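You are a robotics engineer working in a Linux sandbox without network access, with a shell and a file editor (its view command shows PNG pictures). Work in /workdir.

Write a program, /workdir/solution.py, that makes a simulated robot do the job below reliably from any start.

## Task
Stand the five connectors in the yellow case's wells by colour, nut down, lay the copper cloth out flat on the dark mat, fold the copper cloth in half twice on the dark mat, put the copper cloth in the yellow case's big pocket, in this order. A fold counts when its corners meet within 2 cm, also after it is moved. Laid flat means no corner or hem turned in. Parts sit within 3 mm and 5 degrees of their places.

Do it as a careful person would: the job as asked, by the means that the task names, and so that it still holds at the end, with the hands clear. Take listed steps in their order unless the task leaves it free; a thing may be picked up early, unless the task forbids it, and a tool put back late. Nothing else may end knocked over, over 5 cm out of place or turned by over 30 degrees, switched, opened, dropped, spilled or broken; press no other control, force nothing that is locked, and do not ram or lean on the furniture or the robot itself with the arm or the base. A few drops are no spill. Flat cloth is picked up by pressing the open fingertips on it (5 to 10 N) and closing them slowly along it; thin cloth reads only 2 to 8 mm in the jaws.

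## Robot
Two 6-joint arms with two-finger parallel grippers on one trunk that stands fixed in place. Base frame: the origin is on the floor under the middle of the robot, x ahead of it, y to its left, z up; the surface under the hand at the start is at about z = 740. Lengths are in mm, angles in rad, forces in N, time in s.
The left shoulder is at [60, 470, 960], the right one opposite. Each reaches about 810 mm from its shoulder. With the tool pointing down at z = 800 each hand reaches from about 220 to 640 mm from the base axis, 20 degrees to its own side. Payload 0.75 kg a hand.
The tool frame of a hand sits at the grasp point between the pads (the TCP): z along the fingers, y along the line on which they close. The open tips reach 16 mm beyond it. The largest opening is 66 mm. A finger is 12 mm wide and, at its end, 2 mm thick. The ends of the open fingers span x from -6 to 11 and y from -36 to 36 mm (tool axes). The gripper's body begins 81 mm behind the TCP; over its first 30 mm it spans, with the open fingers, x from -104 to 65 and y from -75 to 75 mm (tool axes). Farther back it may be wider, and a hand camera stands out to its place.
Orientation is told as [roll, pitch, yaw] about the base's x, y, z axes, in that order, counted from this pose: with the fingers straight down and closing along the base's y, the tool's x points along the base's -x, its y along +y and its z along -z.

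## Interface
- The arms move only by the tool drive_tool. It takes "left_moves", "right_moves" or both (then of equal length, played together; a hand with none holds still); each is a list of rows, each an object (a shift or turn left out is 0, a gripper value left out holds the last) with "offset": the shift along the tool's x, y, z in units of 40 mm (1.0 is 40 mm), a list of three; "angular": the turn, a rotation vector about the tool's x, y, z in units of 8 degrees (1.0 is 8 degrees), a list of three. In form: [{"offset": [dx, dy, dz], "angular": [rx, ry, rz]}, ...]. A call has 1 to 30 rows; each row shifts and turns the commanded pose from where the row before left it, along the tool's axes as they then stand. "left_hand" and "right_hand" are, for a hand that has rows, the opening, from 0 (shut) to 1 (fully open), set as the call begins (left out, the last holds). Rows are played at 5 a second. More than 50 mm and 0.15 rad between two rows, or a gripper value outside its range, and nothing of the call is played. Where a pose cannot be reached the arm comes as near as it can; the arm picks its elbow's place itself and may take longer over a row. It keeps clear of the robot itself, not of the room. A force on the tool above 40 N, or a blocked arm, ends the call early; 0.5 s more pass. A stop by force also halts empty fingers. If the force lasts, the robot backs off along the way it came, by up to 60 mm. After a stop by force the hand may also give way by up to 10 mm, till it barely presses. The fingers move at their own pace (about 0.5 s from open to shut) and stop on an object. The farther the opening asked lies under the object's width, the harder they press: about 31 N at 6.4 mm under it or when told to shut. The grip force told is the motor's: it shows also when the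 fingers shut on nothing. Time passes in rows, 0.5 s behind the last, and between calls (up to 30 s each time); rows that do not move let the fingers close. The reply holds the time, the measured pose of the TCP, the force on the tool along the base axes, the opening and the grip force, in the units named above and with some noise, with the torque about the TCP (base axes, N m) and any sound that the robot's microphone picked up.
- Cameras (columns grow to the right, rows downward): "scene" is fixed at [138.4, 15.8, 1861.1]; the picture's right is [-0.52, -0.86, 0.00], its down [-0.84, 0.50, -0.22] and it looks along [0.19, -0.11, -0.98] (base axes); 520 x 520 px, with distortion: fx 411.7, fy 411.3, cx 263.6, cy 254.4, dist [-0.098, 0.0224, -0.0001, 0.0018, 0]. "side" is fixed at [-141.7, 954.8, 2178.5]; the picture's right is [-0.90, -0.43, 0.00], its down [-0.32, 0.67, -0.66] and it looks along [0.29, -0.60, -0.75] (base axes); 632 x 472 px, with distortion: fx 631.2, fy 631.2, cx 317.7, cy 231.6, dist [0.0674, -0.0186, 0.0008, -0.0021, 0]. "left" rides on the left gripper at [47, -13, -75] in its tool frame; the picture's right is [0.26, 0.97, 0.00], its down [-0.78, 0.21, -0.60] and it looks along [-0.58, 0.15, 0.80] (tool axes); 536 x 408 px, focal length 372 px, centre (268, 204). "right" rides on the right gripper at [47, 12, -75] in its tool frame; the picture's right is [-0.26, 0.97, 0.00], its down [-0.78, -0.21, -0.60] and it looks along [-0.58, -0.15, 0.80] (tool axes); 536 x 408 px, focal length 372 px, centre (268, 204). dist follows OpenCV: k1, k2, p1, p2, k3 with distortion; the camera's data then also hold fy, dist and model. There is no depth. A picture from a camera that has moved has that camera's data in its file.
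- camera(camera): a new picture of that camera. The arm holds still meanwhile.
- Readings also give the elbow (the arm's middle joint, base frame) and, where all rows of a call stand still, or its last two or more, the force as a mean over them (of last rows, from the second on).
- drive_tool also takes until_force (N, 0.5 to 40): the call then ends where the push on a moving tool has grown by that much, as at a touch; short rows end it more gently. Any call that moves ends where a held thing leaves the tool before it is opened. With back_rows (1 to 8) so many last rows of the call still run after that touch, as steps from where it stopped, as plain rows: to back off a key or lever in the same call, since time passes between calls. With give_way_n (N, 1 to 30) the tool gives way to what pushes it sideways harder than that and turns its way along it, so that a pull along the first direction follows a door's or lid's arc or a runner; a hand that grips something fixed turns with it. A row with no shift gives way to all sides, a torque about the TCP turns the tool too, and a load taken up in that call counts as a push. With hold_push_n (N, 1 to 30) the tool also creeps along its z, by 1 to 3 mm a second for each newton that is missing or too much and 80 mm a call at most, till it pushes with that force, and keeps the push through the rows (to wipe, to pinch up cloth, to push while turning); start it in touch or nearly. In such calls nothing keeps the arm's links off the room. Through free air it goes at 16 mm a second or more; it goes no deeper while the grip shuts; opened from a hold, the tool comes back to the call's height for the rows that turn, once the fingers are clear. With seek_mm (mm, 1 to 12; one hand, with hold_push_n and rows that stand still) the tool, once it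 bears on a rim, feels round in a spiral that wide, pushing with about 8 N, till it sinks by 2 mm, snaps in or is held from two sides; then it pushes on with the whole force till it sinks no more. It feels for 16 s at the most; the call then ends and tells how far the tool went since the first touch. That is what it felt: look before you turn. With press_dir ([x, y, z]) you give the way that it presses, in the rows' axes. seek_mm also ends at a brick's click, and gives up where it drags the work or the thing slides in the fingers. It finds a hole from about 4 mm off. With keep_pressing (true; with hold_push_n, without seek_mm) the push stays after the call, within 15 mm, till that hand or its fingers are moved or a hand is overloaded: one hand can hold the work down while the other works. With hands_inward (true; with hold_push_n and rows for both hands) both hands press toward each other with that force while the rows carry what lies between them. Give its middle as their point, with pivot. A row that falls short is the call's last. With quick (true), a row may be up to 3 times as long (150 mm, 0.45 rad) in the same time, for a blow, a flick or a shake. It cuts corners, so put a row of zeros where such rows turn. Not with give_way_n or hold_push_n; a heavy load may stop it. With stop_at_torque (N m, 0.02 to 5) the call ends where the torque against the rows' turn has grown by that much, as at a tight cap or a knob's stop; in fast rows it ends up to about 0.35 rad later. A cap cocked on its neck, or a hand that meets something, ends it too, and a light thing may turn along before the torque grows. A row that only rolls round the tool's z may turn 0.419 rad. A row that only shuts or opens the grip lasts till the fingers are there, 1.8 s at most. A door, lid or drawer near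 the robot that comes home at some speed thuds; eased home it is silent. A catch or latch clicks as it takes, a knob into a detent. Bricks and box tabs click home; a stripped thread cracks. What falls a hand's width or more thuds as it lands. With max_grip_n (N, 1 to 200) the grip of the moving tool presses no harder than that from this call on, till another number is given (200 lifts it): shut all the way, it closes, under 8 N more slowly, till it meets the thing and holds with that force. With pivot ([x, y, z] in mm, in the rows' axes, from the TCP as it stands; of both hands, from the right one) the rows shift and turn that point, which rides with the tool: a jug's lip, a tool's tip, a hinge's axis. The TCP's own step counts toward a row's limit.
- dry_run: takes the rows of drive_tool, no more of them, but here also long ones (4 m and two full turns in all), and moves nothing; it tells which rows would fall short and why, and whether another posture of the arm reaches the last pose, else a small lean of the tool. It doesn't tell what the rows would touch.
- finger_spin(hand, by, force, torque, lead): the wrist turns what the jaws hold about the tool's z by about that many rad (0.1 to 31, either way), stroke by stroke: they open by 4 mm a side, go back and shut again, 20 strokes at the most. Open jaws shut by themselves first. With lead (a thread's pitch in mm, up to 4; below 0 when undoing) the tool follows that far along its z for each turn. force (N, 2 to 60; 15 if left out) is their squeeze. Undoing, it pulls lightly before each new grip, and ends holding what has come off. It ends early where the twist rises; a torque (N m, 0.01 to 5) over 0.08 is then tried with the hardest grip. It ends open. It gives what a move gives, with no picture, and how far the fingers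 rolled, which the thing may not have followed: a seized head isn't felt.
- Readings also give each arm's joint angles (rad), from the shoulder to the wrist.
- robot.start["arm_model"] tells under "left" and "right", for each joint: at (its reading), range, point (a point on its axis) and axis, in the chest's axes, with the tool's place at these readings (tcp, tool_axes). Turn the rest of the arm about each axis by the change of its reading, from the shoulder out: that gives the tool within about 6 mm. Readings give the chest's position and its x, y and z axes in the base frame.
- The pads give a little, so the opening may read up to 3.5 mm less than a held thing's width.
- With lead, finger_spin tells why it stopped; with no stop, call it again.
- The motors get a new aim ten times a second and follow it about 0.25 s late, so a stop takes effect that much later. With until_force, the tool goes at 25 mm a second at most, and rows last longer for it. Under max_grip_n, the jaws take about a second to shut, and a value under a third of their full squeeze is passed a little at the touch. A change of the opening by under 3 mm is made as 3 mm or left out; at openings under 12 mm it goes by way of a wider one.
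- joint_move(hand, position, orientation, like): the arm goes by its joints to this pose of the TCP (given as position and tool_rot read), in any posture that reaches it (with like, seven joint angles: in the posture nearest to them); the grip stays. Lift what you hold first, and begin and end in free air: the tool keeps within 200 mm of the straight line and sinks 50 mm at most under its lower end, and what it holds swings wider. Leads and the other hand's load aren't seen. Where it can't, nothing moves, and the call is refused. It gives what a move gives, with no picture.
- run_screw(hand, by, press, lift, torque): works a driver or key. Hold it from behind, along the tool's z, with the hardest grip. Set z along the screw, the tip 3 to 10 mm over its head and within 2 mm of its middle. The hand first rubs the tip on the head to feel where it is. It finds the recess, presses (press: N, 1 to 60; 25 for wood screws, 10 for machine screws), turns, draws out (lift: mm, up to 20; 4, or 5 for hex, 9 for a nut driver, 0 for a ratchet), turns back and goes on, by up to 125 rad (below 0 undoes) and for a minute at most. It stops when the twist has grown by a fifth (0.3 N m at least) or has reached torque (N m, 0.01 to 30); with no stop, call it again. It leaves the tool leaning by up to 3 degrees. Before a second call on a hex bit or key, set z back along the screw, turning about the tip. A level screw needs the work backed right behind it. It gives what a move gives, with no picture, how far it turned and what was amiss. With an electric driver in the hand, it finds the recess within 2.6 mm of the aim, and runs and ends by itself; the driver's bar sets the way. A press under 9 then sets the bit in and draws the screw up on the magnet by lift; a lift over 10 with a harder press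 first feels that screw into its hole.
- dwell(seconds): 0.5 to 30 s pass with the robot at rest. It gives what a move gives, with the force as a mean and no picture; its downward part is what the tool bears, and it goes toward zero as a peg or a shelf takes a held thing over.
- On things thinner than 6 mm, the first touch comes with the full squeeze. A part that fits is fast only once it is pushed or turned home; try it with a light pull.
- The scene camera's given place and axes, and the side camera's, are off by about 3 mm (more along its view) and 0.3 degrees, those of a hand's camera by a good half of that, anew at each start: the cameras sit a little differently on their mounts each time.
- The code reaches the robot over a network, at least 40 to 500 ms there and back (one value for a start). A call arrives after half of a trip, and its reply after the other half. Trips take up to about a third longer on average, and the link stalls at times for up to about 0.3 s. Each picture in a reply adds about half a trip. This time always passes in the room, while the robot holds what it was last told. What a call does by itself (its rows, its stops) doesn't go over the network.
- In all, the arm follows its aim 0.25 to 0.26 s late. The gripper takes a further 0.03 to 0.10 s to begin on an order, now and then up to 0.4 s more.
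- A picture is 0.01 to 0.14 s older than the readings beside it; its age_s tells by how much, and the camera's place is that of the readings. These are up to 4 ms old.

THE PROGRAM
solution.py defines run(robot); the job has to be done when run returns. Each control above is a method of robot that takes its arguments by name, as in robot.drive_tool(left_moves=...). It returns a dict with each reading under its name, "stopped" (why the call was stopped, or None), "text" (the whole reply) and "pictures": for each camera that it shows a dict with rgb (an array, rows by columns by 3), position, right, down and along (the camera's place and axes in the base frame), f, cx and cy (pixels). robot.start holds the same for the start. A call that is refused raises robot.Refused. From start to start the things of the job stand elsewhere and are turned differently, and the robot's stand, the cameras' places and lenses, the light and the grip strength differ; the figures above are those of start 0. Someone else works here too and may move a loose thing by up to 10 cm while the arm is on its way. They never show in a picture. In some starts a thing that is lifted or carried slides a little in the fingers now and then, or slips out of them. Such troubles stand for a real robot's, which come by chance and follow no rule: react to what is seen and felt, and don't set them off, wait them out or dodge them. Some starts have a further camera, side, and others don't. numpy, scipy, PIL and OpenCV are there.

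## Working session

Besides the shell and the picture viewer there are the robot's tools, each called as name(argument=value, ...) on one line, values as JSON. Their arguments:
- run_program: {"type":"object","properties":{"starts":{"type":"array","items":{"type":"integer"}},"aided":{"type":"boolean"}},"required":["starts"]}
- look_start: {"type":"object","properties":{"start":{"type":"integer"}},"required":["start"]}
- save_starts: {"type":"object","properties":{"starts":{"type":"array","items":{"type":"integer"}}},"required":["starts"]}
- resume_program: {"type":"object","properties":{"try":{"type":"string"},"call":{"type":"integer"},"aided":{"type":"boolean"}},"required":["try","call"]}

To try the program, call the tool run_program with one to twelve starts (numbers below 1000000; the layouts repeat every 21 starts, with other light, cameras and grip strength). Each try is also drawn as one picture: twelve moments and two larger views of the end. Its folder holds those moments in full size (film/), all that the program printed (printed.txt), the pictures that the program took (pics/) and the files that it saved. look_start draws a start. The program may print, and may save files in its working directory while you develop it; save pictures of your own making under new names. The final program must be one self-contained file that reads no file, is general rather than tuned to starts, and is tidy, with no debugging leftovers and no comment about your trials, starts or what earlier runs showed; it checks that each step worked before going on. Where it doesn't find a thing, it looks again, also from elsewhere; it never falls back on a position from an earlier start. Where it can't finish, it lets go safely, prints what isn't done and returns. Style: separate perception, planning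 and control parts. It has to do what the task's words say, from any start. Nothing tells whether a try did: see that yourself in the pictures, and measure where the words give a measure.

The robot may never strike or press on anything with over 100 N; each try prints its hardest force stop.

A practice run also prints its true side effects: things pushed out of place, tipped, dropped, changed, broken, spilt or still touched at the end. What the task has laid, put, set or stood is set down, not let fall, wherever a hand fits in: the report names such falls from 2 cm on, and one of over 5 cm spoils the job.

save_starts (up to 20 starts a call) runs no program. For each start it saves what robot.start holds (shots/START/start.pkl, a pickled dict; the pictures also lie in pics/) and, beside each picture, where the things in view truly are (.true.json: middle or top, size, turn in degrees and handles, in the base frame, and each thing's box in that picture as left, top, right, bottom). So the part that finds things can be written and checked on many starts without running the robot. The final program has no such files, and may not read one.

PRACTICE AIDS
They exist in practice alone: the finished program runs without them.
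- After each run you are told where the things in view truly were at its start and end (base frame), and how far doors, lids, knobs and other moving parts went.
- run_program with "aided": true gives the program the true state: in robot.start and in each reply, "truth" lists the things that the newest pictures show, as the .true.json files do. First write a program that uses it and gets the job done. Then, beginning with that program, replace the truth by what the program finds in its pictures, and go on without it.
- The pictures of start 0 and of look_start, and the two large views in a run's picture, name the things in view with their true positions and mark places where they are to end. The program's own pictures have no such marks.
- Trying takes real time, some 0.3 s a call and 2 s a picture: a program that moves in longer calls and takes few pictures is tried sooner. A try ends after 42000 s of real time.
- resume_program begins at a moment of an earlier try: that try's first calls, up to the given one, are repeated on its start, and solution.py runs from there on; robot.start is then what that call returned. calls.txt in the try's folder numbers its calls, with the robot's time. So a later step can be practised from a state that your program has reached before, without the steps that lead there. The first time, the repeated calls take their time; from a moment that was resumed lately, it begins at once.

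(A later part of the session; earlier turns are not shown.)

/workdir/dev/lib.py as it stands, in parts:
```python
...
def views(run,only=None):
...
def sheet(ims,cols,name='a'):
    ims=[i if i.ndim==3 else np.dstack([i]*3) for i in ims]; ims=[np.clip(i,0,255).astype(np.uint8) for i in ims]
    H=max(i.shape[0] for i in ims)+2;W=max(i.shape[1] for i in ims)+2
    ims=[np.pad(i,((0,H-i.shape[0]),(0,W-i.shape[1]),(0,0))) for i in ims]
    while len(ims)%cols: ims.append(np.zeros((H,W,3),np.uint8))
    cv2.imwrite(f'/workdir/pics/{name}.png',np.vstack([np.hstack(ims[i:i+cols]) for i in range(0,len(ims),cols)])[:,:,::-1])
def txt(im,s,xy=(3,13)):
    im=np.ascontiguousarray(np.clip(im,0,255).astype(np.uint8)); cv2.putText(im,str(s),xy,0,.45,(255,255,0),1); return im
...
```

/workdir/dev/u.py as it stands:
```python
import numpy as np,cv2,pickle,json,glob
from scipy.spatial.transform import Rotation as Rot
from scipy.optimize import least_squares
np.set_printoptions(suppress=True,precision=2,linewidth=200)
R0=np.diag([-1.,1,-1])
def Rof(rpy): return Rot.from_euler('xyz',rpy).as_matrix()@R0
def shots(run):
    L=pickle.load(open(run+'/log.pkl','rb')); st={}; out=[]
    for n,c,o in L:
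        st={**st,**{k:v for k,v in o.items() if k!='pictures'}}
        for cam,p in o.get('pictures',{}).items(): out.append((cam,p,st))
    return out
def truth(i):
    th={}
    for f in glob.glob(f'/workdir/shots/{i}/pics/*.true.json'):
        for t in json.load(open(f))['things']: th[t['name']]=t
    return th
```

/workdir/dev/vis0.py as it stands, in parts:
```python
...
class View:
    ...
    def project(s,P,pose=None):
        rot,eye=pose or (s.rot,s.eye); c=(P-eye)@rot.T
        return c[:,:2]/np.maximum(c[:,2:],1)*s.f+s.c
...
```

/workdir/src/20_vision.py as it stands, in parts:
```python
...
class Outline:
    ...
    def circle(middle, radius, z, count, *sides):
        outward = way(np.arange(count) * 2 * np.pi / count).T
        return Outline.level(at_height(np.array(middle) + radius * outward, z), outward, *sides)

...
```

View /workdir/runs/077_start202/film.png

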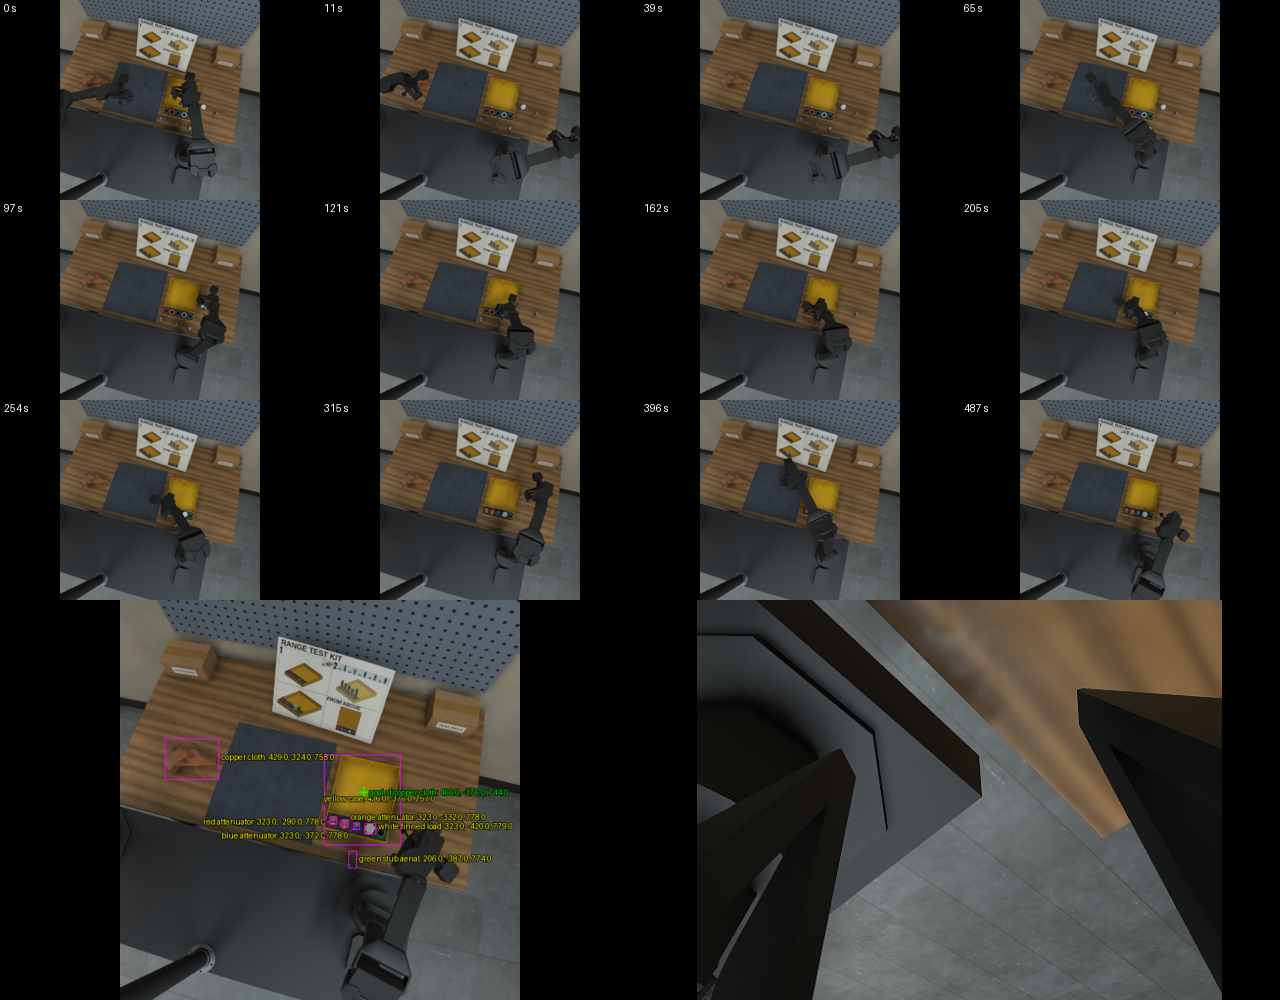

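```bash
cd /workdir/runs/077_start202; ls pics | grep png | tr '\n' ' '; cat /workdir/src/10_geometry.py | sed -n 1,274p | grep -n -i 'bench\|TABLE\|MAT_\|CASE_\|RING\|WELL' | head -40; grep -n 'BENCH' /workdir/src/*.py; cat /workdir/dev/lib.py
```

```text
000_left.png 000_right.png 000_scene.png 000_side.png 002_scene.png 003_scene.png 004_scene.png 007_left.png 009_left.png 012_left.png 014_left.png 017_left.png 019_left.png 023_left.png 027_right.png 030_right.png 032_right.png 035_right.png 037_right.png 040_right.png 042_right.png 045_right.png 047_right.png 051_right.png 054_right.png 057_right.png 060_right.png 073_right.png 087_right.png 090_right.png 093_right.png 104_right.png 111_right.png 124_right.png 127_right.png 130_right.png 142_right.png 155_right.png 157_right.png 161_right.png 171_right.png 178_right.png 190_right.png 192_right.png 195_right.png 206_scene.png 208_right.png 210_right.png 212_right.png 215_right.png 217_right.png 219_right.png 221_right.png 224_right.png 226_right.png 228_right.png 230_right.png 232_right.png 234_right.png 237_right.png 239_right.png 242_right.png 245_right.png 247_right.png 249_right.png 251_right.png 253_right.png 256_right.png 258_right.png 260_right.png 262_right.png 264_right.png 266_right.png 269_right.png 271_right.png 273_right.png 275_right.png 279_right.png 281_right.png 283_right.png 285_right.png 287_right.png 289_right.png 292_right.png 294_right.png 296_right.png 298_right.png 300_right.png 302_right.png 304_right.png 306_right.png 309_right.png 311_right.png 314_right.png 1:"""Packs a range test kit: five connectors into their wells, then the copper cloth,
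28:TABLE_Z = 740.0
29:MAT_Z = 742.0
30:MAT_HALF = 205.0
31:CASE_HALF = np.array([145.0, 113.0])
32:CASE_RIM_Z = 774.0
36:RING_Z = 772.7
37:RING_OUTER = 17.5
38:RING_INNER = 12.3
39:WELL_FLOOR_Z = 750.0
41:WELLS = {"green": (-113.1, -87.05), "white": (-113.1, -43.95), "blue": (-113.1, 3.1),
165:    if (np.abs(on_case) < CASE_HALF).all():
166:        return RING_Z
167:    return MAT_Z if (np.abs(unplaced(mat, xy)) < MAT_HALF).all() else TABLE_Z
224:    def bearing(self, xy):
234:        bearing = self.bearing(wrist)
235:        q = np.array([bearing * self.axes[0, 2], 0.1, 1.7, 0.0, 1.2,
236:                      wrap(bearing - p[3]) * self.roll_sign])
263:        bearing = self.bearing(xy)
265:            facing = bearing + turn_share * (yaw - bearing)
267:                leaning = lean_share * np.asarray(lean) + more * way(bearing)
/workdir/src/20_vision.py:288:BENCH = Plan((100, -850), (900, 750), 5.0)
/workdir/src/20_vision.py:295:        score = np.zeros(BENCH.shape, np.float32)
/workdir/src/20_vision.py:297:            cells = np.rint(placed(np.r_[0, 0, yaw], points) / BENCH.cell).astype(int) + radius
/workdir/src/20_vision.py:302:            best, best_score = np.r_[BENCH.xy.reshape(-1, 2)[score.argmax()], yaw], score.max()
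/workdir/src/20_vision.py:317:    labels = BENCH.labels(view, MAT_Z)
/workdir/src/20_vision.py:326:    labels = BENCH.labels(view, RING_Z)
/workdir/src/30_connectors.py:145:        fitting = (widths > least * self.radius) & (widths < 1.8 * self.radius) & BENCH.holds(places)
import glob,json,pickle,time,sys,os
exec(''.join(open(f).read() for f in sorted(glob.glob('/workdir/src/*.py'))))
from u import truth
np.set_printoptions(suppress=True,precision=2,linewidth=200)
def views(run,only=None):
    run='/workdir/runs/'+run; V=pickle.load(open(run+'/log.pkl','rb'))['views']
    fs=[f for f in sorted(glob.glob(run+'/pics/*.png'),key=lambda f:int(os.path.basename(f).split('_')[0])) if not os.path.basename(f).startswith('000')][-len(V):]
    out=[]
    for f,d in zip(fs,V):
        assert d['camera'] in f,(f,d['camera'])
        if only and not only(d): continue
        p=json.load(open(f[:-4]+'.json')); p['rgb']=cv2.imread(f)[:,:,::-1]; v=View(p,d['tone']); v.frame=d['frame']; v.tool=d['tool']; v.joints=d['joints']; v.gap=d['gap']; v.info=d; v.file=f; v.call=d['call']; v.camera=d['camera']; out.append(v)
    return out
def state(run,call):
    return pickle.loads(pickle.load(open('/workdir/runs/'+run+'/log.pkl','rb'))['check'][call])
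def sheet(ims,cols,name='a'):
    ims=[i if i.ndim==3 else np.dstack([i]*3) for i in ims]; ims=[np.clip(i,0,255).astype(np.uint8) for i in ims]
    H=max(i.shape[0] for i in ims)+2;W=max(i.shape[1] for i in ims)+2
    ims=[np.pad(i,((0,H-i.shape[0]),(0,W-i.shape[1]),(0,0))) for i in ims]
    while len(ims)%cols: ims.append(np.zeros((H,W,3),np.uint8))
    cv2.imwrite(f'/workdir/pics/{name}.png',np.vstack([np.hstack(ims[i:i+cols]) for i in range(0,len(ims),cols)])[:,:,::-1])
def txt(im,s,xy=(3,13)):
    im=np.ascontiguousarray(np.clip(im,0,255).astype(np.uint8)); cv2.putText(im,str(s),xy,0,.45,(255,255,0),1); return im
def ortho(v,plan,z=742):
    return v.sample(v.rgb,v.project(at_height(plan.xy,z)))
def up(im): return np.ascontiguousarray(np.swapaxes(im,0,1)[::-1,::-1])
PAL=np.array([(70,80,100),(150,110,60),(230,200,0),(255,0,0),(255,130,0),(0,60,255),(0,200,0),(255,160,170),(255,255,255),(0,0,0),(90,0,90)],np.uint8)
def crop(im,px,r,s=1):
    o=cv2.getRectSubPix(np.clip(im,0,255).astype(np.uint8),(2*r,2*r),tuple(float(a) for a in px)); return cv2.resize(o,None,fx=s,fy=s,interpolation=cv2.INTER_NEAREST)
def overlay(v,o,r=75,s=3,centre=None):
    px=v.project(o.points); c=np.rint(px.mean(0) if centre is None else centre); im=crop(v.rgb*1.4,c-.5,r,s); ok=o.agreeing(v)
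    for p,k in zip(px,ok): cv2.circle(im,tuple(np.rint((p-c+r+.5)*s-.5).astype(int)),1,(0,255,255) if k else (255,0,255),-1)
    return im
def landmarks(run,call):
    L=pickle.load(open('/workdir/runs/'+run+'/log.pkl','rb'))['check']
    k=max([c for c in L if c<=call] or [min(L)]); s=pickle.loads(L[k]); return s
```

```bash
cd /workdir/dev; cat > t120.py <<'EOF'
from lib import *
V=views('077_start202',lambda d:160<d['call']<210)
ims=[]
for v in V:
    if v.camera=='scene': continue
    p=v.project(np.array([206,-387,774.]))
    ok=0<p[0]<536 and 0<p[1]<408
    if ok: ims.append(txt(cv2.circle(np.ascontiguousarray(np.clip(v.rgb*1.3,0,255).astype(np.uint8)),tuple(np.rint(p).astype(int)),40,(255,0,255),1),v.call))
sheet(ims[:9],3)
EOF
python3 t120.py
```

```text
(no output)
```

View /workdir/pics/a.png

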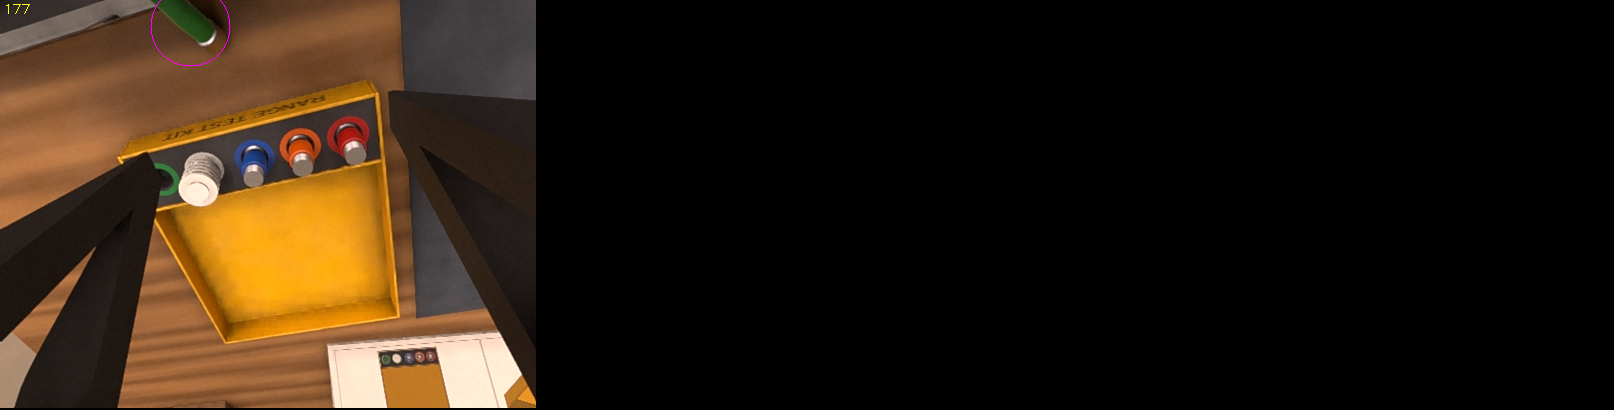

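```bash
cd /workdir/runs; ls | sed 's/_start.*//' | uniq -c | tail -25 | tr '\n' ' '; echo; grep -l 'left the tool' */log.txt | wc -l; for f in $(grep -l 'recover held' */log.txt); do grep -v 'text:' $f | awk -v f=$(dirname $f) '/ SEAT | STAND_UP | SET_DOWN /{s=$2" "$4" "$5} /picked/{p=$3" "$4} /stopped: stopped/{st=$5" "$6} /recover held/{print f, s, p, st, $0; st=""}' ; done | cut -c1-170 | grep -v '^07[34]' 
```

```text
      1 053       1 054      12 055      12 056      12 057      12 058      12 059      12 060      12 061      12 062      12 063      12 064      12 065       1 066       1 067       1 068       1 069      12 070      12 071      12 072      12 073       3 074       3 075       4 076      12 077 
48
072_start133 SEAT red  [285,-485,787] [-4,0,0] row 6    [157] recover held True gap 0.0 at [277,-486,846]
072_start133 SEAT red  [278,-482,787] [-4,0,0] row 5    [201] recover held True gap 0.0 at [270,-482,839]
072_start135 SEAT green  [234,-326,787] [0,-5,0] row 3    [184] recover held False gap 66.0 at [324,-467,866]
072_start138 SEAT white       [45] recover held False gap 66.0 at [305,-530,874]
072_start138 SEAT blue  [281,-302,788] [37,0,0] row 3    [93] recover held False gap 65.6 at [369,-366,866]
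072_start138 STAND_UP white  [340,-589,758] [-57,0,0]     [240] recover held False gap 66.0 at [343,-69,822]
072_start138 STAND_UP white  [340,-589,758] [-57,0,0]     [258] recover held False gap 66.0 at [345,-84,816]
072_start138 STAND_UP white  [340,-589,758] [-57,0,0]     [279] recover held False gap 46.0 at [403,-96,788]
072_start138 STAND_UP white  [340,-589,758] [-57,0,0]     [298] recover held False gap 46.0 at [402,-96,789]
072_start138 STAND_UP white  [340,-589,758] [-57,0,0]     [319] recover held False gap 46.0 at [403,-95,789]
072_start141 SEAT white  [235,-508,790] [-3,-4,0] row 5    [55] recover held True gap 0.0 at [285,-454,840]
072_start141 SEAT green  [228,-438,787] [26,-12,-6] row 3    [173] recover held False gap 0.0 at [315,-466,840]
072_start141 STAND_UP white  [392,-110,789] [48,0,0]     [315] recover held False gap 65.9 at [587,-210,858]
072_start168 SEAT white  [253,-526,789] [-16,0,0] row 3    [84] recover held False gap 65.7 at [326,-414,866]
072_start168 SEAT blue  [228,-304,788] [25,-12,-6]     [124] recover held False gap 65.9 at [329,-364,865]
072_start168 SEAT green  [260,-346,788] [27,0,0]     [214] recover held False gap 65.5 at [324,-460,867]
072_start170 SEAT green  [240,-321,787] [0,-2,0] row 8    [174] recover held True gap 0.0 at [281,-401,869]
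072_start172 SEAT blue  [290,-282,787] [39,0,0] row 3    [109] recover held False gap 65.7 at [369,-368,865]
072_start173 SEAT blue  [238,-277,787] [62,-9,-16]     [105] recover held False gap 65.8 at [316,-367,865]
072_start174 SEAT orange  [330,-528,787] [-62,0,0] row 3    [129] recover held False gap 65.8 at [311,-336,867]
077_start200 SEAT white       [48] recover held False gap 50.0 at [254,-498,824]
077_start202 SEAT green  [240,-375,788] [3,-2,0] row 8    [171] recover held True gap 0.0 at [233,-377,873]
077_start203 SEAT white       [48] recover held False gap 50.0 at [355,-583,826]
077_start206 SEAT blue  [253,-330,788] [-4,0,0] row 5    [80] recover held True gap 0.0 at [246,-334,839]
077_start206 SEAT red  [231,-490,787] [-2,-6,1] row 6    [125] recover held True gap 0.0 at [223,-489,840]
077_start206 SEAT green  [227,-387,788] [-14,-11,3]     [147] recover held True gap 11.5 at [319,-514,841]
077_start206 SEAT blue  [246,-339,788] [20,0,0] row 5    [179] recover held True gap 0.0 at [239,-344,840]
077_start206 SET_DOWN green True [379,-164,760] [-33,39,-26] row 4    [257] recover held True gap 0.0 at [382,-173,844]
077_start206 SEAT blue  [239,-344,788] [0,-1,0] row 7    [283] recover held True gap 0.0 at [265,-423,838]
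077_start207 SEAT orange  [279,-491,788] [-6,0,0] row 8    [106] recover held True gap 0.0 at [272,-490,871]
077_start207 SET_DOWN orange False [229,-482,759] [-10,-16,3] row 5    [188] recover held True gap 0.0 at [224,-481,805]
077_start208 SEAT blue  [219,-316,787] [4,-15,-1] row 5    [80] recover held True gap 0.0 at [212,-320,839]
077_start209 SEAT blue  [219,-281,788] [45,-21,-21] row 3    [125] recover held True gap 17.7 at [313,-383,851]
077_start209 SEAT blue  [219,-281,788] [45,-21,-21]     [140] recover held False gap 65.6 at [392,-119,872]
```

```bash
cd /workdir; cat src/40_planning.py; sed -n 150,274p src/10_geometry.py
```

```text
# ======================================================================================
# Planning
# ======================================================================================

def finger_room(p, gap, posts):
    """The least distance from the fingers, which widen upward, to posts [x, y, top, radius]."""
    x, y, z = moved(np.linalg.inv(frame_of(p)), posts[:, :3]).T
    rise = np.maximum(TIP - z, 0)
    beside = np.maximum(np.abs(x) - 10 - 0.3 * rise, 0)
    behind = np.maximum(np.abs(y) - gap / 2 - 3 - 0.22 * rise, np.maximum(gap / 2 - np.abs(y), -5))
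    room = np.where(beside > 0, np.hypot(beside, np.maximum(behind, 0)), behind) - posts[:, 3]
    return np.min(room[z < TIP + 3], initial=100.0)


def roomiest(arm, poses, gap, posts, dislike):
    """Of the poses that the arm has, also higher up, the one that leaves the fingers most room; or None."""
    for p in sorted(poses, key=lambda p: dislike(p) - min(finger_room(p, gap, posts), 16)):
        if arm.takes(p) and arm.joints_for(raised(p, 90)) is not None:
            return p
    return None


def standing_grip(arm, connector, foot, gap, posts):
    """The pose that takes a standing connector from above. Near the robot's plate it leans inward, far off outward."""
    bearing, z = arm.bearing(foot), foot[2] + connector.grip_height
    poses = []
    for yaw in bearing + np.arange(-100, 101, 5) * DEG:
        lean = min(0.0, 1.2 * most_lean_ahead(at_height(foot, z - TIP), yaw) - 0.02) / max(np.cos(yaw), 0.1)
        poses += [pose(foot, z, yaw, (lean + more) * way(yaw)) for more in (0.0, 0.2, 0.4) if lean > -0.62]
    return roomiest(arm, poses, gap, posts, lambda p: 2 * abs(p[3] - bearing) + 20 * norm(p[4:]))


def lying_grip(arm, connector, where, gap, posts, leans):
    """The pose that takes a lying connector across its body, leaning toward its nut by one of the leans."""
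    middle, nutward = connector.middle(where), unit(-where[:2, 2])
    bearing = arm.bearing(middle)
    poses = []
    for way_round, lean, roll, aside in itertools.product((1, -1), leans, (0, -0.2, 0.2), range(-6, 7, 2)):
        if way_round * lean > -0.5:
            yaw = bearing + wrap(heading(way_round * nutward) - bearing)
            z = middle[2] - connector.radius + 2.5 + FINGER_HALF * abs(np.sin(lean)) + gap / 2 * abs(roll)
            across = left_of(nutward)
            poses.append(by_tips(pose(middle[:2] + aside * across, z, yaw, lean * nutward + roll * across)))

    def dislike(p):
        off = moved(np.linalg.inv(frame_of(p)), middle)
        return abs(p[3] - bearing) + 0.3 * abs(off[1]) + 20 * abs(p[4:] @ left_of(nutward)) + 3 * abs(p[4:] @ nutward)

    return roomiest(arm, poses, gap, posts, dislike)


def holding_poses(arm, held, where, height=0.0):
    """Poses that bring a held thing into that frame, turned any way about the vertical through it at that height."""
    pivot = frame(np.eye(3), moved(where, height * UP))
    return [pose_of(pivot @ twist(np.r_[yaw * UP, 0, 0, 0]) @ np.linalg.inv(pivot) @ where @ np.linalg.inv(held),
                    arm.bearing(pivot[:2, 3])) for yaw in np.arange(0, 360, 5) * DEG]


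def resting_pose(arm, connector, held, where, posts):
    """The pose that sets a held connector down in that frame, turned so that a lying one is across the arm's line."""
    bearing = arm.bearing(connector.middle(where))
    poses = [p for p in holding_poses(arm, held, where, connector.side_height) if abs(p[3] - bearing) < 2.3]

    def dislike(p):
        nutward = -(frame_of(p) @ held)[:2, 2]
        return 0.2 * abs(p[3] - bearing) - min(arm.slack(p), 70) / 20 - 2 * nutward @ way(bearing - 1.2)

    return roomiest(arm, poses, 0.0, posts, dislike)


def low_path(start, end, posts):
    """A way for a connector's foot, round the posts if that lets it stay lower. Gives its turning point and height."""
    def height(via):
        points = np.vstack([np.linspace(start, via, 30), np.linspace(via, end, 30)])
        near = norm(posts[:, None, :2] - points).min(1) < posts[:, 3] + 28
        return max(CASE_RIM_Z, posts[near, 2].max(initial=0.0)) + 18

    vias = [(start + end) / 2] + [end + (-50, dy) for dy in (0, -30, 30)] + [end + (55, dy) for dy in (0, -60, 60)]
    via = min(vias, key=lambda via: height(via) + 0.03 * (norm(via - start) + norm(end - via)))
    return via, height(via)


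def pinch_pose(arm, tip, z, depth, tilt=0.0, liked_lean=0.0):
    """Fingers that close on the tip's outward line, depth mm inside it, the outer one lower by tilt.

    Both fingertips have to bear, so the hand may only lean across that line, on which it then
    sets their lower edges. Where that is not enough to reach, the line is turned.
    """
    xy = tip.xy - depth * tip.outward
    bearing = arm.bearing(xy)
    swing = wrap(heading(tip.outward) + np.pi / 2 - bearing, np.pi)
    for share in np.arange(1, -0.01, -0.05):
        yaw = bearing + share * swing
        closing = left_of(way(yaw)) * np.sign(left_of(way(yaw)) @ tip.outward)
        for lean in sorted(np.arange(-0.36, 0.76, 0.03), key=lambda lean: abs(lean - liked_lean)):
            edge = FINGER_HALF * np.clip(lean / 0.1, -1, 1)
            p = by_tips(pose(xy + edge * way(yaw), z + edge * np.sin(lean), yaw, lean * way(yaw) - tilt * closing))
            if arm.takes(p) and arm.joints_for(raised(p, 55)) is not None:
                return p
    return None


def ridge_pose(arm, spot, z, liked_lean):
    """Fingers that close across the spot's outward line, and so raise a ridge along it."""
    return pinch_pose(arm, Tip(spot.xy, left_of(spot.outward)), z, 0.0, liked_lean=liked_lean)


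def pinch_cost(arm, tip):
    """How awkward the tip is for this arm, in rad of leaning and turning."""
    p = pinch_pose(arm, tip, MAT_Z, 11)
    if p is None:
        return np.inf
    return norm(p[4:]) + 2 * abs(way(p[3]) @ tip.outward)


def share_out(arms, tips):
    """Gives two tips to the hands. Returns how awkward that is, and which hand takes which."""
    spots = dict(zip(HANDS, sorted(tips, key=lambda tip: -tip.xy[1])))
    across = unit(spots["left"].xy - spots["right"].xy)[1]
    return sum(pinch_cost(arms[hand], spots[hand]) for hand in HANDS) + 1 - across, spots


def turns_over(spots, shape):
    """Whether cloth that is lifted by these tips and drawn toward the robot lands on its other face."""
    return left_of(spots["left"].xy - spots["right"].xy) @ (shape.middle - spots["right"].xy) > 0


def best_edge(arms, pairs, shape):
    """Of pairs of neighbouring corners, the one to lay the cloth by. Turning it over undoes curls."""
    def cost(pair):
        awkward, spots = share_out(arms, pair)
        return 10 * awkward + pair[0].flaw + pair[1].flaw - 10 * turns_over(spots, shape)

    return share_out(arms, min(pairs, key=cost))[1]


def best_tip(arm, shape):
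    """The tip of a heap that looks most like a free corner; None if the arm reaches none."""
    costs = {tip: tip.flaw + 8 * pinch_cost(arm, tip) + 0.1 * tip.xy.sum() for tip in shape.tips()[:6]}
    return min((tip for tip in costs if np.isfinite(costs[tip])), key=costs.get, default=None)


MOST_DENT = 13.0
# How blunt the corners may look, from the near right on: to need no smoothing, and to pass after it.
NEAT_CORNERS, FLAT_CORNERS = (9, 5, 5, 9), (9, 7, 7, 9)


def turned_in(corners, limits):
    """Where those corners are bent that are blunter than their limits."""
    return [Tip(tip.inside(tip.flaw + 4).xy, tip.outward, flaw=tip.flaw + 4)
            for tip, limit in zip(corners, limits) if tip.flaw > limit]


def cloth_place(mat):
    """Where the middle of the flat cloth should be: on the mat, and in good reach of both hands."""
    return np.array([np.clip(432, mat[0] - 32, mat[0] + 25), mat[1] + 19])


def strip_place(mat):
    """Where the middle of the first fold should be: on the mat, and with room for both hands side by side."""
    return np.array([469.0, np.clip(-20, mat[1] - 34, mat[1] + 34)])


def hangs_over(shape, mat):
    """Whether the cloth reaches the bench's near edge, which runs just outside the mat."""
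    return shape.points[:, 0].min() < mat[0] - MAT_HALF - 34


def is_square(shape):
    """Whether all of the cloth lies open, but for its corners."""
    corners = shape.frame()
    hems_whole = all(norm(corners - dent.xy).min() < 45 for dent in shape.dents(MOST_DENT))
    return shape.share > 0.94 and side_lengths(corners).min() > CLOTH_SIDE - 16 and hems_whole


def lies_ready(shape, mat):
    """Whether the open cloth lies on the mat, straight and in reach."""
    corners = shape.frame()
    askew = heading(corners[1] + corners[2] - corners[0] - corners[3])
    return (np.abs(unplaced(mat, corners)).max() < MAT_HALF + 2 and abs(askew) < 10 * DEG
            and norm(shape.middle - cloth_place(mat)) < 35 and corners[:, 0].min() > 240)


def measures(shape, length, width, slack):
    """Whether the cloth fills a rectangle with these sides along x and y. Layers that miss each other lengthen them."""
    corners = shape.frame()
    filled = shape.share * CLOTH_SIDE ** 2 / cv2.contourArea(corners.astype(np.float32))
    excess = side_lengths(corners) - SEEN_WIDER - [length, width] * 2
    return filled > 0.88 and excess.min() > -32 and excess.max() < slack


def top_shift(stack):
    """How far to draw the packet's top corner: toward the robot, and away from the fold, which gives less."""
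    return np.array([np.clip(stack.offset[0] + 2, -30, 0), np.clip(0.7 * (stack.offset[1] - 3), 0, 12)])


def pocket_entry(case):
    """The middle of the pocket's wall on the mat's side, pointing into the pocket."""
    inward = way(case[2] - np.pi / 2)
    return Tip(placed(case, POCKET_MIDDLE) - CASE_HALF[1] * inward, inward)


def packet_place(case):
    """Where the near end of the second fold should lie: in reach, and nearly in line with the pocket."""
    entry, y = pocket_entry(case).xy, -90.0
    return np.array([np.clip(entry[0] - CLOTH_SIDE / 4 - 0.35 * (y - entry[1]), 325, 390), y])


def beyond_pocket(shape, case):
    """How far the cloth reaches beyond the pocket's floor."""
    return (np.abs(unplaced(case, shape.points) - POCKET_MIDDLE) - POCKET_HALF).max()
    """The pose drawn back along its pads, as steeply as they allow."""
    closing = frame_of(p)[:3, 1]
    return np.r_[p[:3] + distance * unit(UP - closing[2] * closing), p[3:]]


def by_tips(p):
    """The pose that puts the fingertips, not the TCP, at the place of p."""
    return backed(p, TIP)


def support_z(xy, mat, case):
    """The height of what a small thing would rest on there."""
    on_case = unplaced(case, xy)
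    if (np.abs(on_case - POCKET_MIDDLE) < POCKET_HALF).all():
        return POCKET_Z
    if (np.abs(on_case) < CASE_HALF).all():
        return RING_Z
    return MAT_Z if (np.abs(unplaced(mat, xy)) < MAT_HALF).all() else TABLE_Z


def most_lean_ahead(tips, yaw):
    """How far the fingers may lean along x there before the gripper nears the robot's plate."""
    return (tips[0] - 244 - 13 * abs(np.sin(yaw)) + 0.6 * max(0.0, tips[2] - 765)) / 103


class Setback(Exception):
    """A step did not work out; the job looks again and decides how to go on."""


class Arm:
    """Kinematics of one arm, and the errors by which it differs from its readings.

    errors: six joint offsets, a shift of the shoulder, a twist of the camera on its mount.
    """

    JOINTS = [0, 1, 3, 4, 5, 6]
    ERROR_SPREAD = np.array([0.03, 0.02, 0.02, 0.06, 0.04, 0.06, 8, 8, 6,
                             0.004, 0.004, 0.004, 2, 2, 2])

    def __init__(self, model, chest):
        def pick(key):
            return np.array(model[key], float)[self.JOINTS]

        self.zero, self.limits = pick("at"), pick("range")
        self.axes, self.points = unit(pick("axis")), pick("point") + chest
        axes = Rotation.from_matrix(np.array(model["tool_axes"]).T).as_matrix()
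        self.tool = frame(axes, np.array(model["tcp"]) + chest)
        self.shoulder = self.points[1]
        self.hand_length = norm(self.points[4] - self.tool[:3, 3])
        self.span = norm(self.points[2] - self.points[1]) + norm(self.points[4] - self.points[2])
        self.roll_sign = np.sign(self.axes[5] @ self.tool[:3, 2])
        self.errors = np.zeros(15)

    def chain(self, q):
        """Tool frame at the joint angles q, and the joints' axes and points there."""
        rotation, shift = np.eye(3), np.zeros(3)
        axes, points = np.empty((6, 3)), np.empty((6, 3))
        for j in range(6):
            axes[j], points[j] = rotation @ self.axes[j], rotation @ self.points[j] + shift
            rotation = rotation @ turn(self.axes[j] * (q[j] - self.zero[j]))
            shift = points[j] - rotation @ self.points[j]
        return frame(rotation, shift) @ self.tool, axes, points

    def correction(self, q, errors=None):
        """Takes a frame on the hand from where it is read to where it truly is."""
        errors = self.errors if errors is None else errors
        out = self.chain(q + errors[:6])[0] @ np.linalg.inv(self.chain(q)[0])
        out[:3, 3] += errors[6:9]
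        return out

    def true_camera(self, q, read_frame, errors=None):
        errors = self.errors if errors is None else errors
        return self.correction(q, errors) @ read_frame @ twist(errors[9:])

    def bearing(self, xy):
        return heading(np.asarray(xy)[:2] - self.shoulder[:2])

    def joints_for(self, p, margin=0.06):
        """Joint readings at which the tool truly has the pose p; None if out of reach."""
        goal = frame_of(p)
        goal[:3, 3] -= self.errors[6:9]
        wrist = goal[:3, 3] - self.hand_length * goal[:3, 2]
        if norm(wrist - self.shoulder) > self.span - 40 * margin - 1:
            return None
        bearing = self.bearing(wrist)
        q = np.array([bearing * self.axes[0, 2], 0.1, 1.7, 0.0, 1.2,
                      wrap(bearing - p[3]) * self.roll_sign])
        for _ in range(40):
            now, axes, points = self.chain(q)
            miss = np.r_[(goal[:3, 3] - now[:3, 3]) / 300, rotvec_of(goal[:3, :3] @ now[:3, :3].T)]
            if norm(miss) < 2e-4:
                q = q - self.errors[:6]
                inside = (q > self.limits[:, 0] + margin) & (q < self.limits[:, 1] - margin)
                return q if inside.all() and q[4] > 0.12 else None
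            jacobian = np.vstack([np.cross(axes, now[:3, 3] - points).T / 300, axes.T])
            step = np.linalg.solve(jacobian.T @ jacobian + 1e-5 * np.eye(6), jacobian.T @ miss)
            q = q + step * min(1.0, 0.5 / np.abs(step).max())
        return None

    def slack(self, p):
        """How much farther the arm could stretch in that pose."""
        return self.span - norm(moved(frame_of(p), -self.hand_length * UP) - self.errors[6:9] - self.shoulder)

    def takes(self, p):
        """Whether the arm has the pose with room to spare, off the robot's own plate and with the wrist bent."""
        tips = moved(frame_of(p), TIP * UP)
        if self.slack(p) < 14 or p[4] > most_lean_ahead(tips, p[3]) + 1e-6:
            return False
        q = self.joints_for(p)
        return q is not None and q[4] > 0.22 and abs(q[3]) < 1.5

    def reaching(self, xy, z, yaw, lean=(0.0, 0.0)):
        """A pose with the fingertips there, as near to that yaw and lean as the arm allows."""
        bearing = self.bearing(xy)
        for turn_share, lean_share in itertools.product((1.0, 0.8, 0.5, 0.0), np.linspace(1, 0, 13)):
            facing = bearing + turn_share * (yaw - bearing)
            for more in np.arange(0, 1.35, 0.03):
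                leaning = lean_share * np.asarray(lean) + more * way(bearing)
                leaning[0] = min(leaning[0], most_lean_ahead(at_height(xy, z), facing))
                p = by_tips(pose(xy, z, facing, leaning))
                if self.takes(p):
                    return p
                if self.slack(p) > 60:
                    break
        raise Setback("a place is out of reach")
```

```bash
cd /workdir/runs; for s in 200 203; do echo == $s; cat 077_start$s/log.txt | cut -c1-300 | head -16; done; cd ../dev; cat > t120.py <<'EOF'
from lib import *
ims=[]
for r in ('077_start200','077_start203'):
  for v in views(r,lambda d:42<d['call']<56):
    if v.camera=='scene': continue
    ims.append(txt(v.rgb*1.2,(r[-3:],v.call)))
sheet(ims[:12],4)
EOF
python3 t120.py
```

```text
== 200
mat [429.38 -29.06   0.01] case [ 436.2  -374.08    0.01]
   [41] note {'blue': ('[243,-276,740]', 'up', 0.89), 'green': ('[252,-336,740]', 'up', 1.0), 'orange': ('[244,-435,740]', 'up', 0.82), 'white': ('[254,-501,740]', 'up', 0.87)} | true y[435,-375,757][740.0, 774.0]
   [43] note {'blue': ('[243,-276,740]', 'up', 0.89), 'green': ('[252,-336,740]', 'up', 1.0), 'orange': ('[244,-435,740]', 'up', 0.82), 'white': ('[253,-500,740]', 'up', 0.93), 'red': ('[339,-534,740]', 'up', 0.86)} | true y[435,-375,757][740.0, 774.0]
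   [43] loose {'blue': ('[243,-276,740]', 'up', 0.89), 'green': ('[252,-336,740]', 'up', 1.0), 'orange': ('[244,-435,740]', 'up', 0.82), 'white': ('[253,-500,740]', 'up', 0.93), 'red': ('[339,-534,740]', 'up', 0.86)} seated []
   75 s: seat white
[43] SEAT t=75 white
   [48] SETBACK the white connector is not as it was
   83 s: the white connector is not as it was
   [48] recover held False gap 50.0 at [254,-498,824]
   89 s: seat blue
[52] SEAT t=88 blue
   [62] picked [241,-275,787] [7,0,0] gap 18.6 held [-1.2,0.1,46.9]
   [64] carried, low 788
   [66] aim held [-1.3,-1.2,45.7] [1,0] case [436.3,-374.1] depth -19
   [72] aim held [-1.3,-1.3,46.3] [1,0] case [435.9,-374.3] depth -21
   [75] mouth [0.9,-0.0,3.3] yaw 5
== 203
mat [431.56 -81.78  -0.  ] case [ 436.73 -427.14    0.  ]
   [41] note {'blue': ('[246,-329,740]', 'up', 0.94), 'green': ('[248,-513,740]', 'up', 1.0), 'orange': ('[250,-595,740]', 'up', 0.82), 'red': ('[246,-380,740]', 'up', 0.91)} | true y[435,-425,757][740.0, 774.0]
   [43] note {'blue': ('[246,-329,740]', 'up', 0.94), 'green': ('[248,-513,740]', 'up', 1.0), 'orange': ('[250,-595,740]', 'up', 0.82), 'red': ('[246,-380,740]', 'up', 0.91), 'white': ('[353,-583,740]', 'up', 1.0)} | true y[435,-425,757][740.0, 774.0]
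   [43] loose {'blue': ('[246,-329,740]', 'up', 0.94), 'green': ('[248,-513,740]', 'up', 1.0), 'orange': ('[250,-595,740]', 'up', 0.82), 'red': ('[246,-380,740]', 'up', 0.91), 'white': ('[353,-583,740]', 'up', 1.0)} seated []
   80 s: seat white
[43] SEAT t=80 white
   [48] SETBACK the white connector is not as it was
   89 s: the white connector is not as it was
   [48] recover held False gap 50.0 at [355,-583,826]
   [54] note {'blue': ('[245,-328,740]', 'up', 0.94), 'green': ('[247,-512,740]', 'up', 1.0), 'orange': ('[250,-595,740]', 'up', 0.79), 'red': ('[246,-380,740]', 'up', 0.95)} | true y[435,-425,757][740.0, 774.0]
   [56] note {'blue': ('[245,-328,740]', 'up', 0.94), 'green': ('[247,-512,740]', 'up', 1.0), 'orange': ('[250,-595,740]', 'up', 0.79), 'red': ('[246,-380,740]', 'up', 0.95), 'white': ('[272,-602,758]', -167, 0.73)} | true y[435,-425,757][740.0, 774.0]
   [56] loose {'blue': ('[245,-328,740]', 'up', 0.94), 'green': ('[247,-512,740]', 'up', 1.0), 'orange': ('[250,-595,740]', 'up', 0.79), 'red': ('[246,-380,740]', 'up', 0.95), 'white': ('[272,-602,758]', -167, 0.73)} seated []
  107 s: seat blue
[56] SEAT t=107 blue
   [66] picked [245,-329,787] [52,-4,-6] gap 18.8 held [-6.4,-0.0,46.9]
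   [68] carried, low 789
```

View /workdir/pics/a.png

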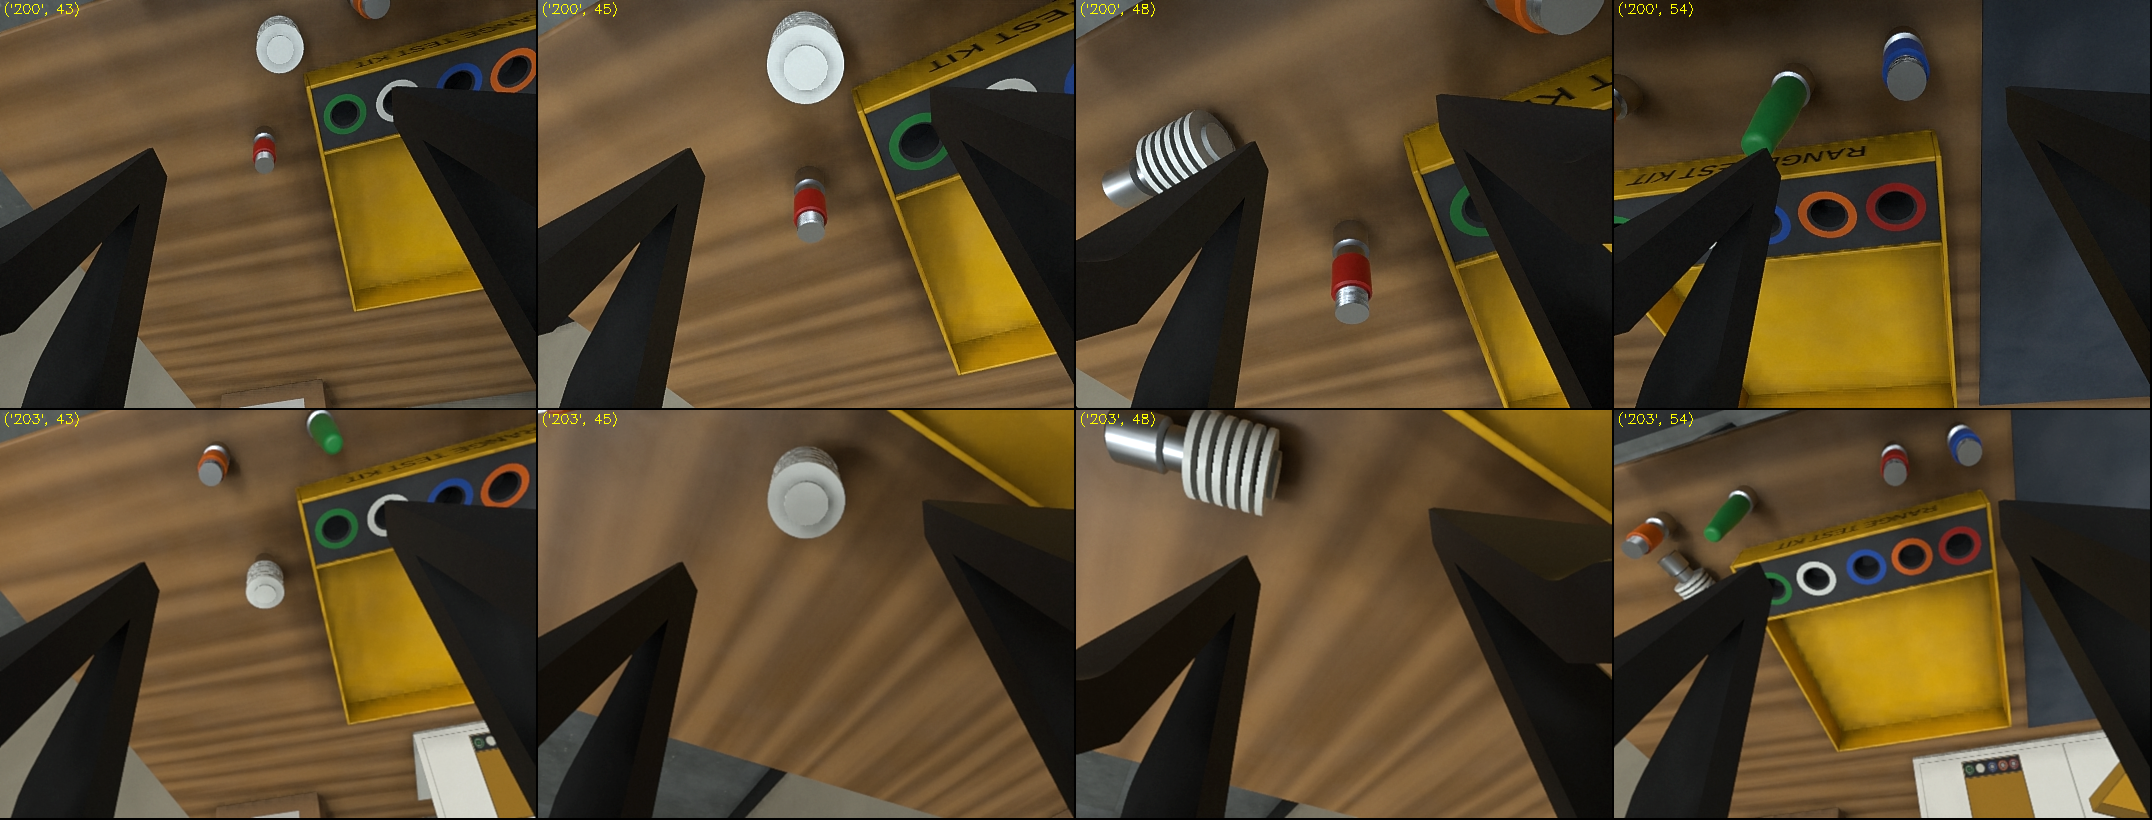

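```bash
cd /workdir/dev; cat e71.py; for r in /workdir/runs/07[345]_*; do echo $(basename $r) $(tail -1 $r/printed.txt | cut -c1-150); done; grep -n 'def backed' -B12 -A8 ../src/10_geometry.py; sed -n 24,50p ../src/10_geometry.py
```

```text
def conn_truth(job):
    return ' '.join('%s%s/%s'%(t['name'][0],I(t['centre']),t.get('tilt')) for t in job.rig.readings.get('truth') or [] if t['name'].split()[0] in CONNECTORS)
def _rnd(self,r,*a): print('      true',conn_truth(self.job))
_wrap(Seating,'look_round',_rnd)
def _spot(self,r,c): t=true_conn(self.job,c); print('   [%d] spot'%NCALL[0],I(moved(r,c.length/2*UP)),'up' if r[2,2]>.9 else int(heading(-r[:2,2])/DEG),'%.2f'%self.loose[c.name][1],t and (t['centre'],t['tilt']))
_wrap(Seating,'spot',_spot)
def _rec(self,c,*a): print('   [%d] recover held'%NCALL[0],self.held is not None,'gap',self.rig.gap('right'),'at',I(self.rig.pose('right')[:3]))
_wrap(Seating,'recover',before=_rec)
DROPS={}; RNG=[None]
_sc=Seating.carry
def carry(self,c,goal):
    if DROPS.pop(c.name,0):
        now=self.rig.pose('right'); rng=RNG[0]; f=rng.uniform(0,1)
        via,height=low_path(now[:2],goal[:2],self.posts(c)); start,end=(raised(p,height-self.lowest(c,p)) for p in (now,goal))
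        mid=np.r_[via,(start+end)[2:]/2]; p=start+2*f*(mid-start) if f<.5 else mid+(2*f-1)*(end-mid)
        self.glide(raised(start,6),pace=12)
        if f>.5: self.glide(mid,pace=20)
        p[4:]+=0.25*way(rng.uniform(1.6,4.7)); self.glide(p,pace=20)
        self.rig.still(['right'],3,gaps={'right':2*c.radius+12}); self.rig.still(['right'],2,gaps={'right':0}); SUM.append('X'); print('   [%d] DROPPED'%NCALL[0],I(p[:3]))
        raise Setback('dropped')
    _sc(self,c,goal)
Seating.carry=carry
def experiment(job):
    LIMIT[0]=900
    RNG[0]=np.random.default_rng(int(abs(job.rig.readings['right_position'][1])*1000+abs(job.rig.readings['left_position'][0])*10))
    for n in RNG[0].permutation(list(CONNECTORS))[:3]: DROPS[str(n)]=1
    try:
        job.survey(); print('mat',job.mat,'case',job.case)
        SUM.append('END%s'%Seating(job).run())
    except TimeUp: SUM.append('TIME')
    finally: builtins.print(*SUM,'t%d'%job.rig.readings['clock'])
073_start176 sw X ! sb so X ! sr sg X ! uw ! uo do do so ug dg dg sg uw ! uw ! uw ! uw ! END['white'] t596
073_start177 sw X ! dw ! sb ! so ! do sr X ! dr ug ! uw ! so ! do TIME t918
073_start178 sw sb X ! so ! do sr X ! sg X ! ub db ! so ur dr ! ub db ! ur dr dr TIME t900
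073_start179 sw sb X ! so X ! sr X ! sg ur dr dr sr END['blue', 'orange'] t724
073_start180 sw sb X ! so X ! sr ub db ! uo do do so ! ub db db sb uo ! uo ! so ! uo ! END['green', 'orange'] t1118
073_start181 sw X ! sb so X ! sr sg X ! dg sw sg ! END['orange'] t773
073_start182 sw sb X ! db so sr X ! dr sg X ! sb sr ! ug dg dg sg sr END[] t653
073_start183 sw X ! sb so X ! sr X ! sg ! uw dw ! sg ! uw ! ur ! TIME t927
073_start184 sw X ! sb X ! so sr X ! sg uw dw ! ub db db sb uw ! uw ! uw ! uw ! END['red', 'white'] t1060
073_start185 sw X ! sb so X ! sr sg X ! uw dw ! uo ! sg uw ! uo ! uw ! uo ! uw ! uo ! uw ! uo ! END['orange', 'white'] t801
073_start186 sw sb X ! so sr X ! sg X ! ub db db sb sr END['green'] t757
073_start187 sw X ! sb so sr ! sg X ! sw ! ur dr dr sr ug dg dg sg sw END[] t652
074_start188 21 O D 47 S 51 L 81 A TIME t227
074_start189 19 O D 39 D 39 TIME t228
074_start190 21 O D 42 H S 44 L 92 B 91 TIME t266
075_start191 23 O D 40 H S 47 L 74 A L 81 TIME t244
075_start192 17 O D 43 D 41 S 48 L 89 TIME t246
075_start193 24 O D 41 H S 42 L 73 TIME t250
132-def frame_of(p):
133-    return frame(turn([p[5], -p[4], 0.0]) @ turn(p[3] * UP) @ FINGERS_DOWN, p[:3])
134-
135-
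136-def pose_of(transform, near_yaw):
137-    fingers = transform[:3, 2]
138-    lean = unit(fingers[:2]) * np.arccos(np.clip(-fingers[2], -1, 1))
139-    upright = turn([-lean[1], lean[0], 0.0]) @ transform[:3, :3]
140-    yaw = near_yaw + wrap(heading(-upright[:2, 0]) - near_yaw)
141-    return pose(transform[:2, 3], transform[2, 3], yaw, lean)
142-
143-
144:def backed(p, distance):
145-    """The pose drawn back along its fingers."""
146-    return np.r_[p[:3] - distance * frame_of(p)[:3, 2], p[3:]]
147-
148-
149-def withdrawn(p, distance):
150-    """The pose drawn back along its pads, as steeply as they allow."""
151-    closing = frame_of(p)[:3, 1]
152-    return np.r_[p[:3] + distance * unit(UP - closing[2] * closing), p[3:]]
FINGER_HALF = 6.0
FULL_GAP = 66.0
DEG = np.pi / 180

TABLE_Z = 740.0
MAT_Z = 742.0
MAT_HALF = 205.0
CASE_HALF = np.array([145.0, 113.0])
CASE_RIM_Z = 774.0
POCKET_MIDDLE = np.array([30.5, 0.0])
POCKET_HALF = np.array([111.5, 110.0])
POCKET_Z = 744.0
RING_Z = 772.7
RING_OUTER = 17.5
RING_INNER = 12.3
WELL_FLOOR_Z = 750.0
CLOTH_SIDE = 320.0
WELLS = {"green": (-113.1, -87.05), "white": (-113.1, -43.95), "blue": (-113.1, 3.1),
         "orange": (-113.1, 44.15), "red": (-113.1, 85.15)}
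SQUARE = np.array([[-1.0, -1.0], [1.0, -1.0], [1.0, 1.0], [-1.0, 1.0]])


def norm(v):
    return np.linalg.norm(v, axis=-1)


def unit(v):
```

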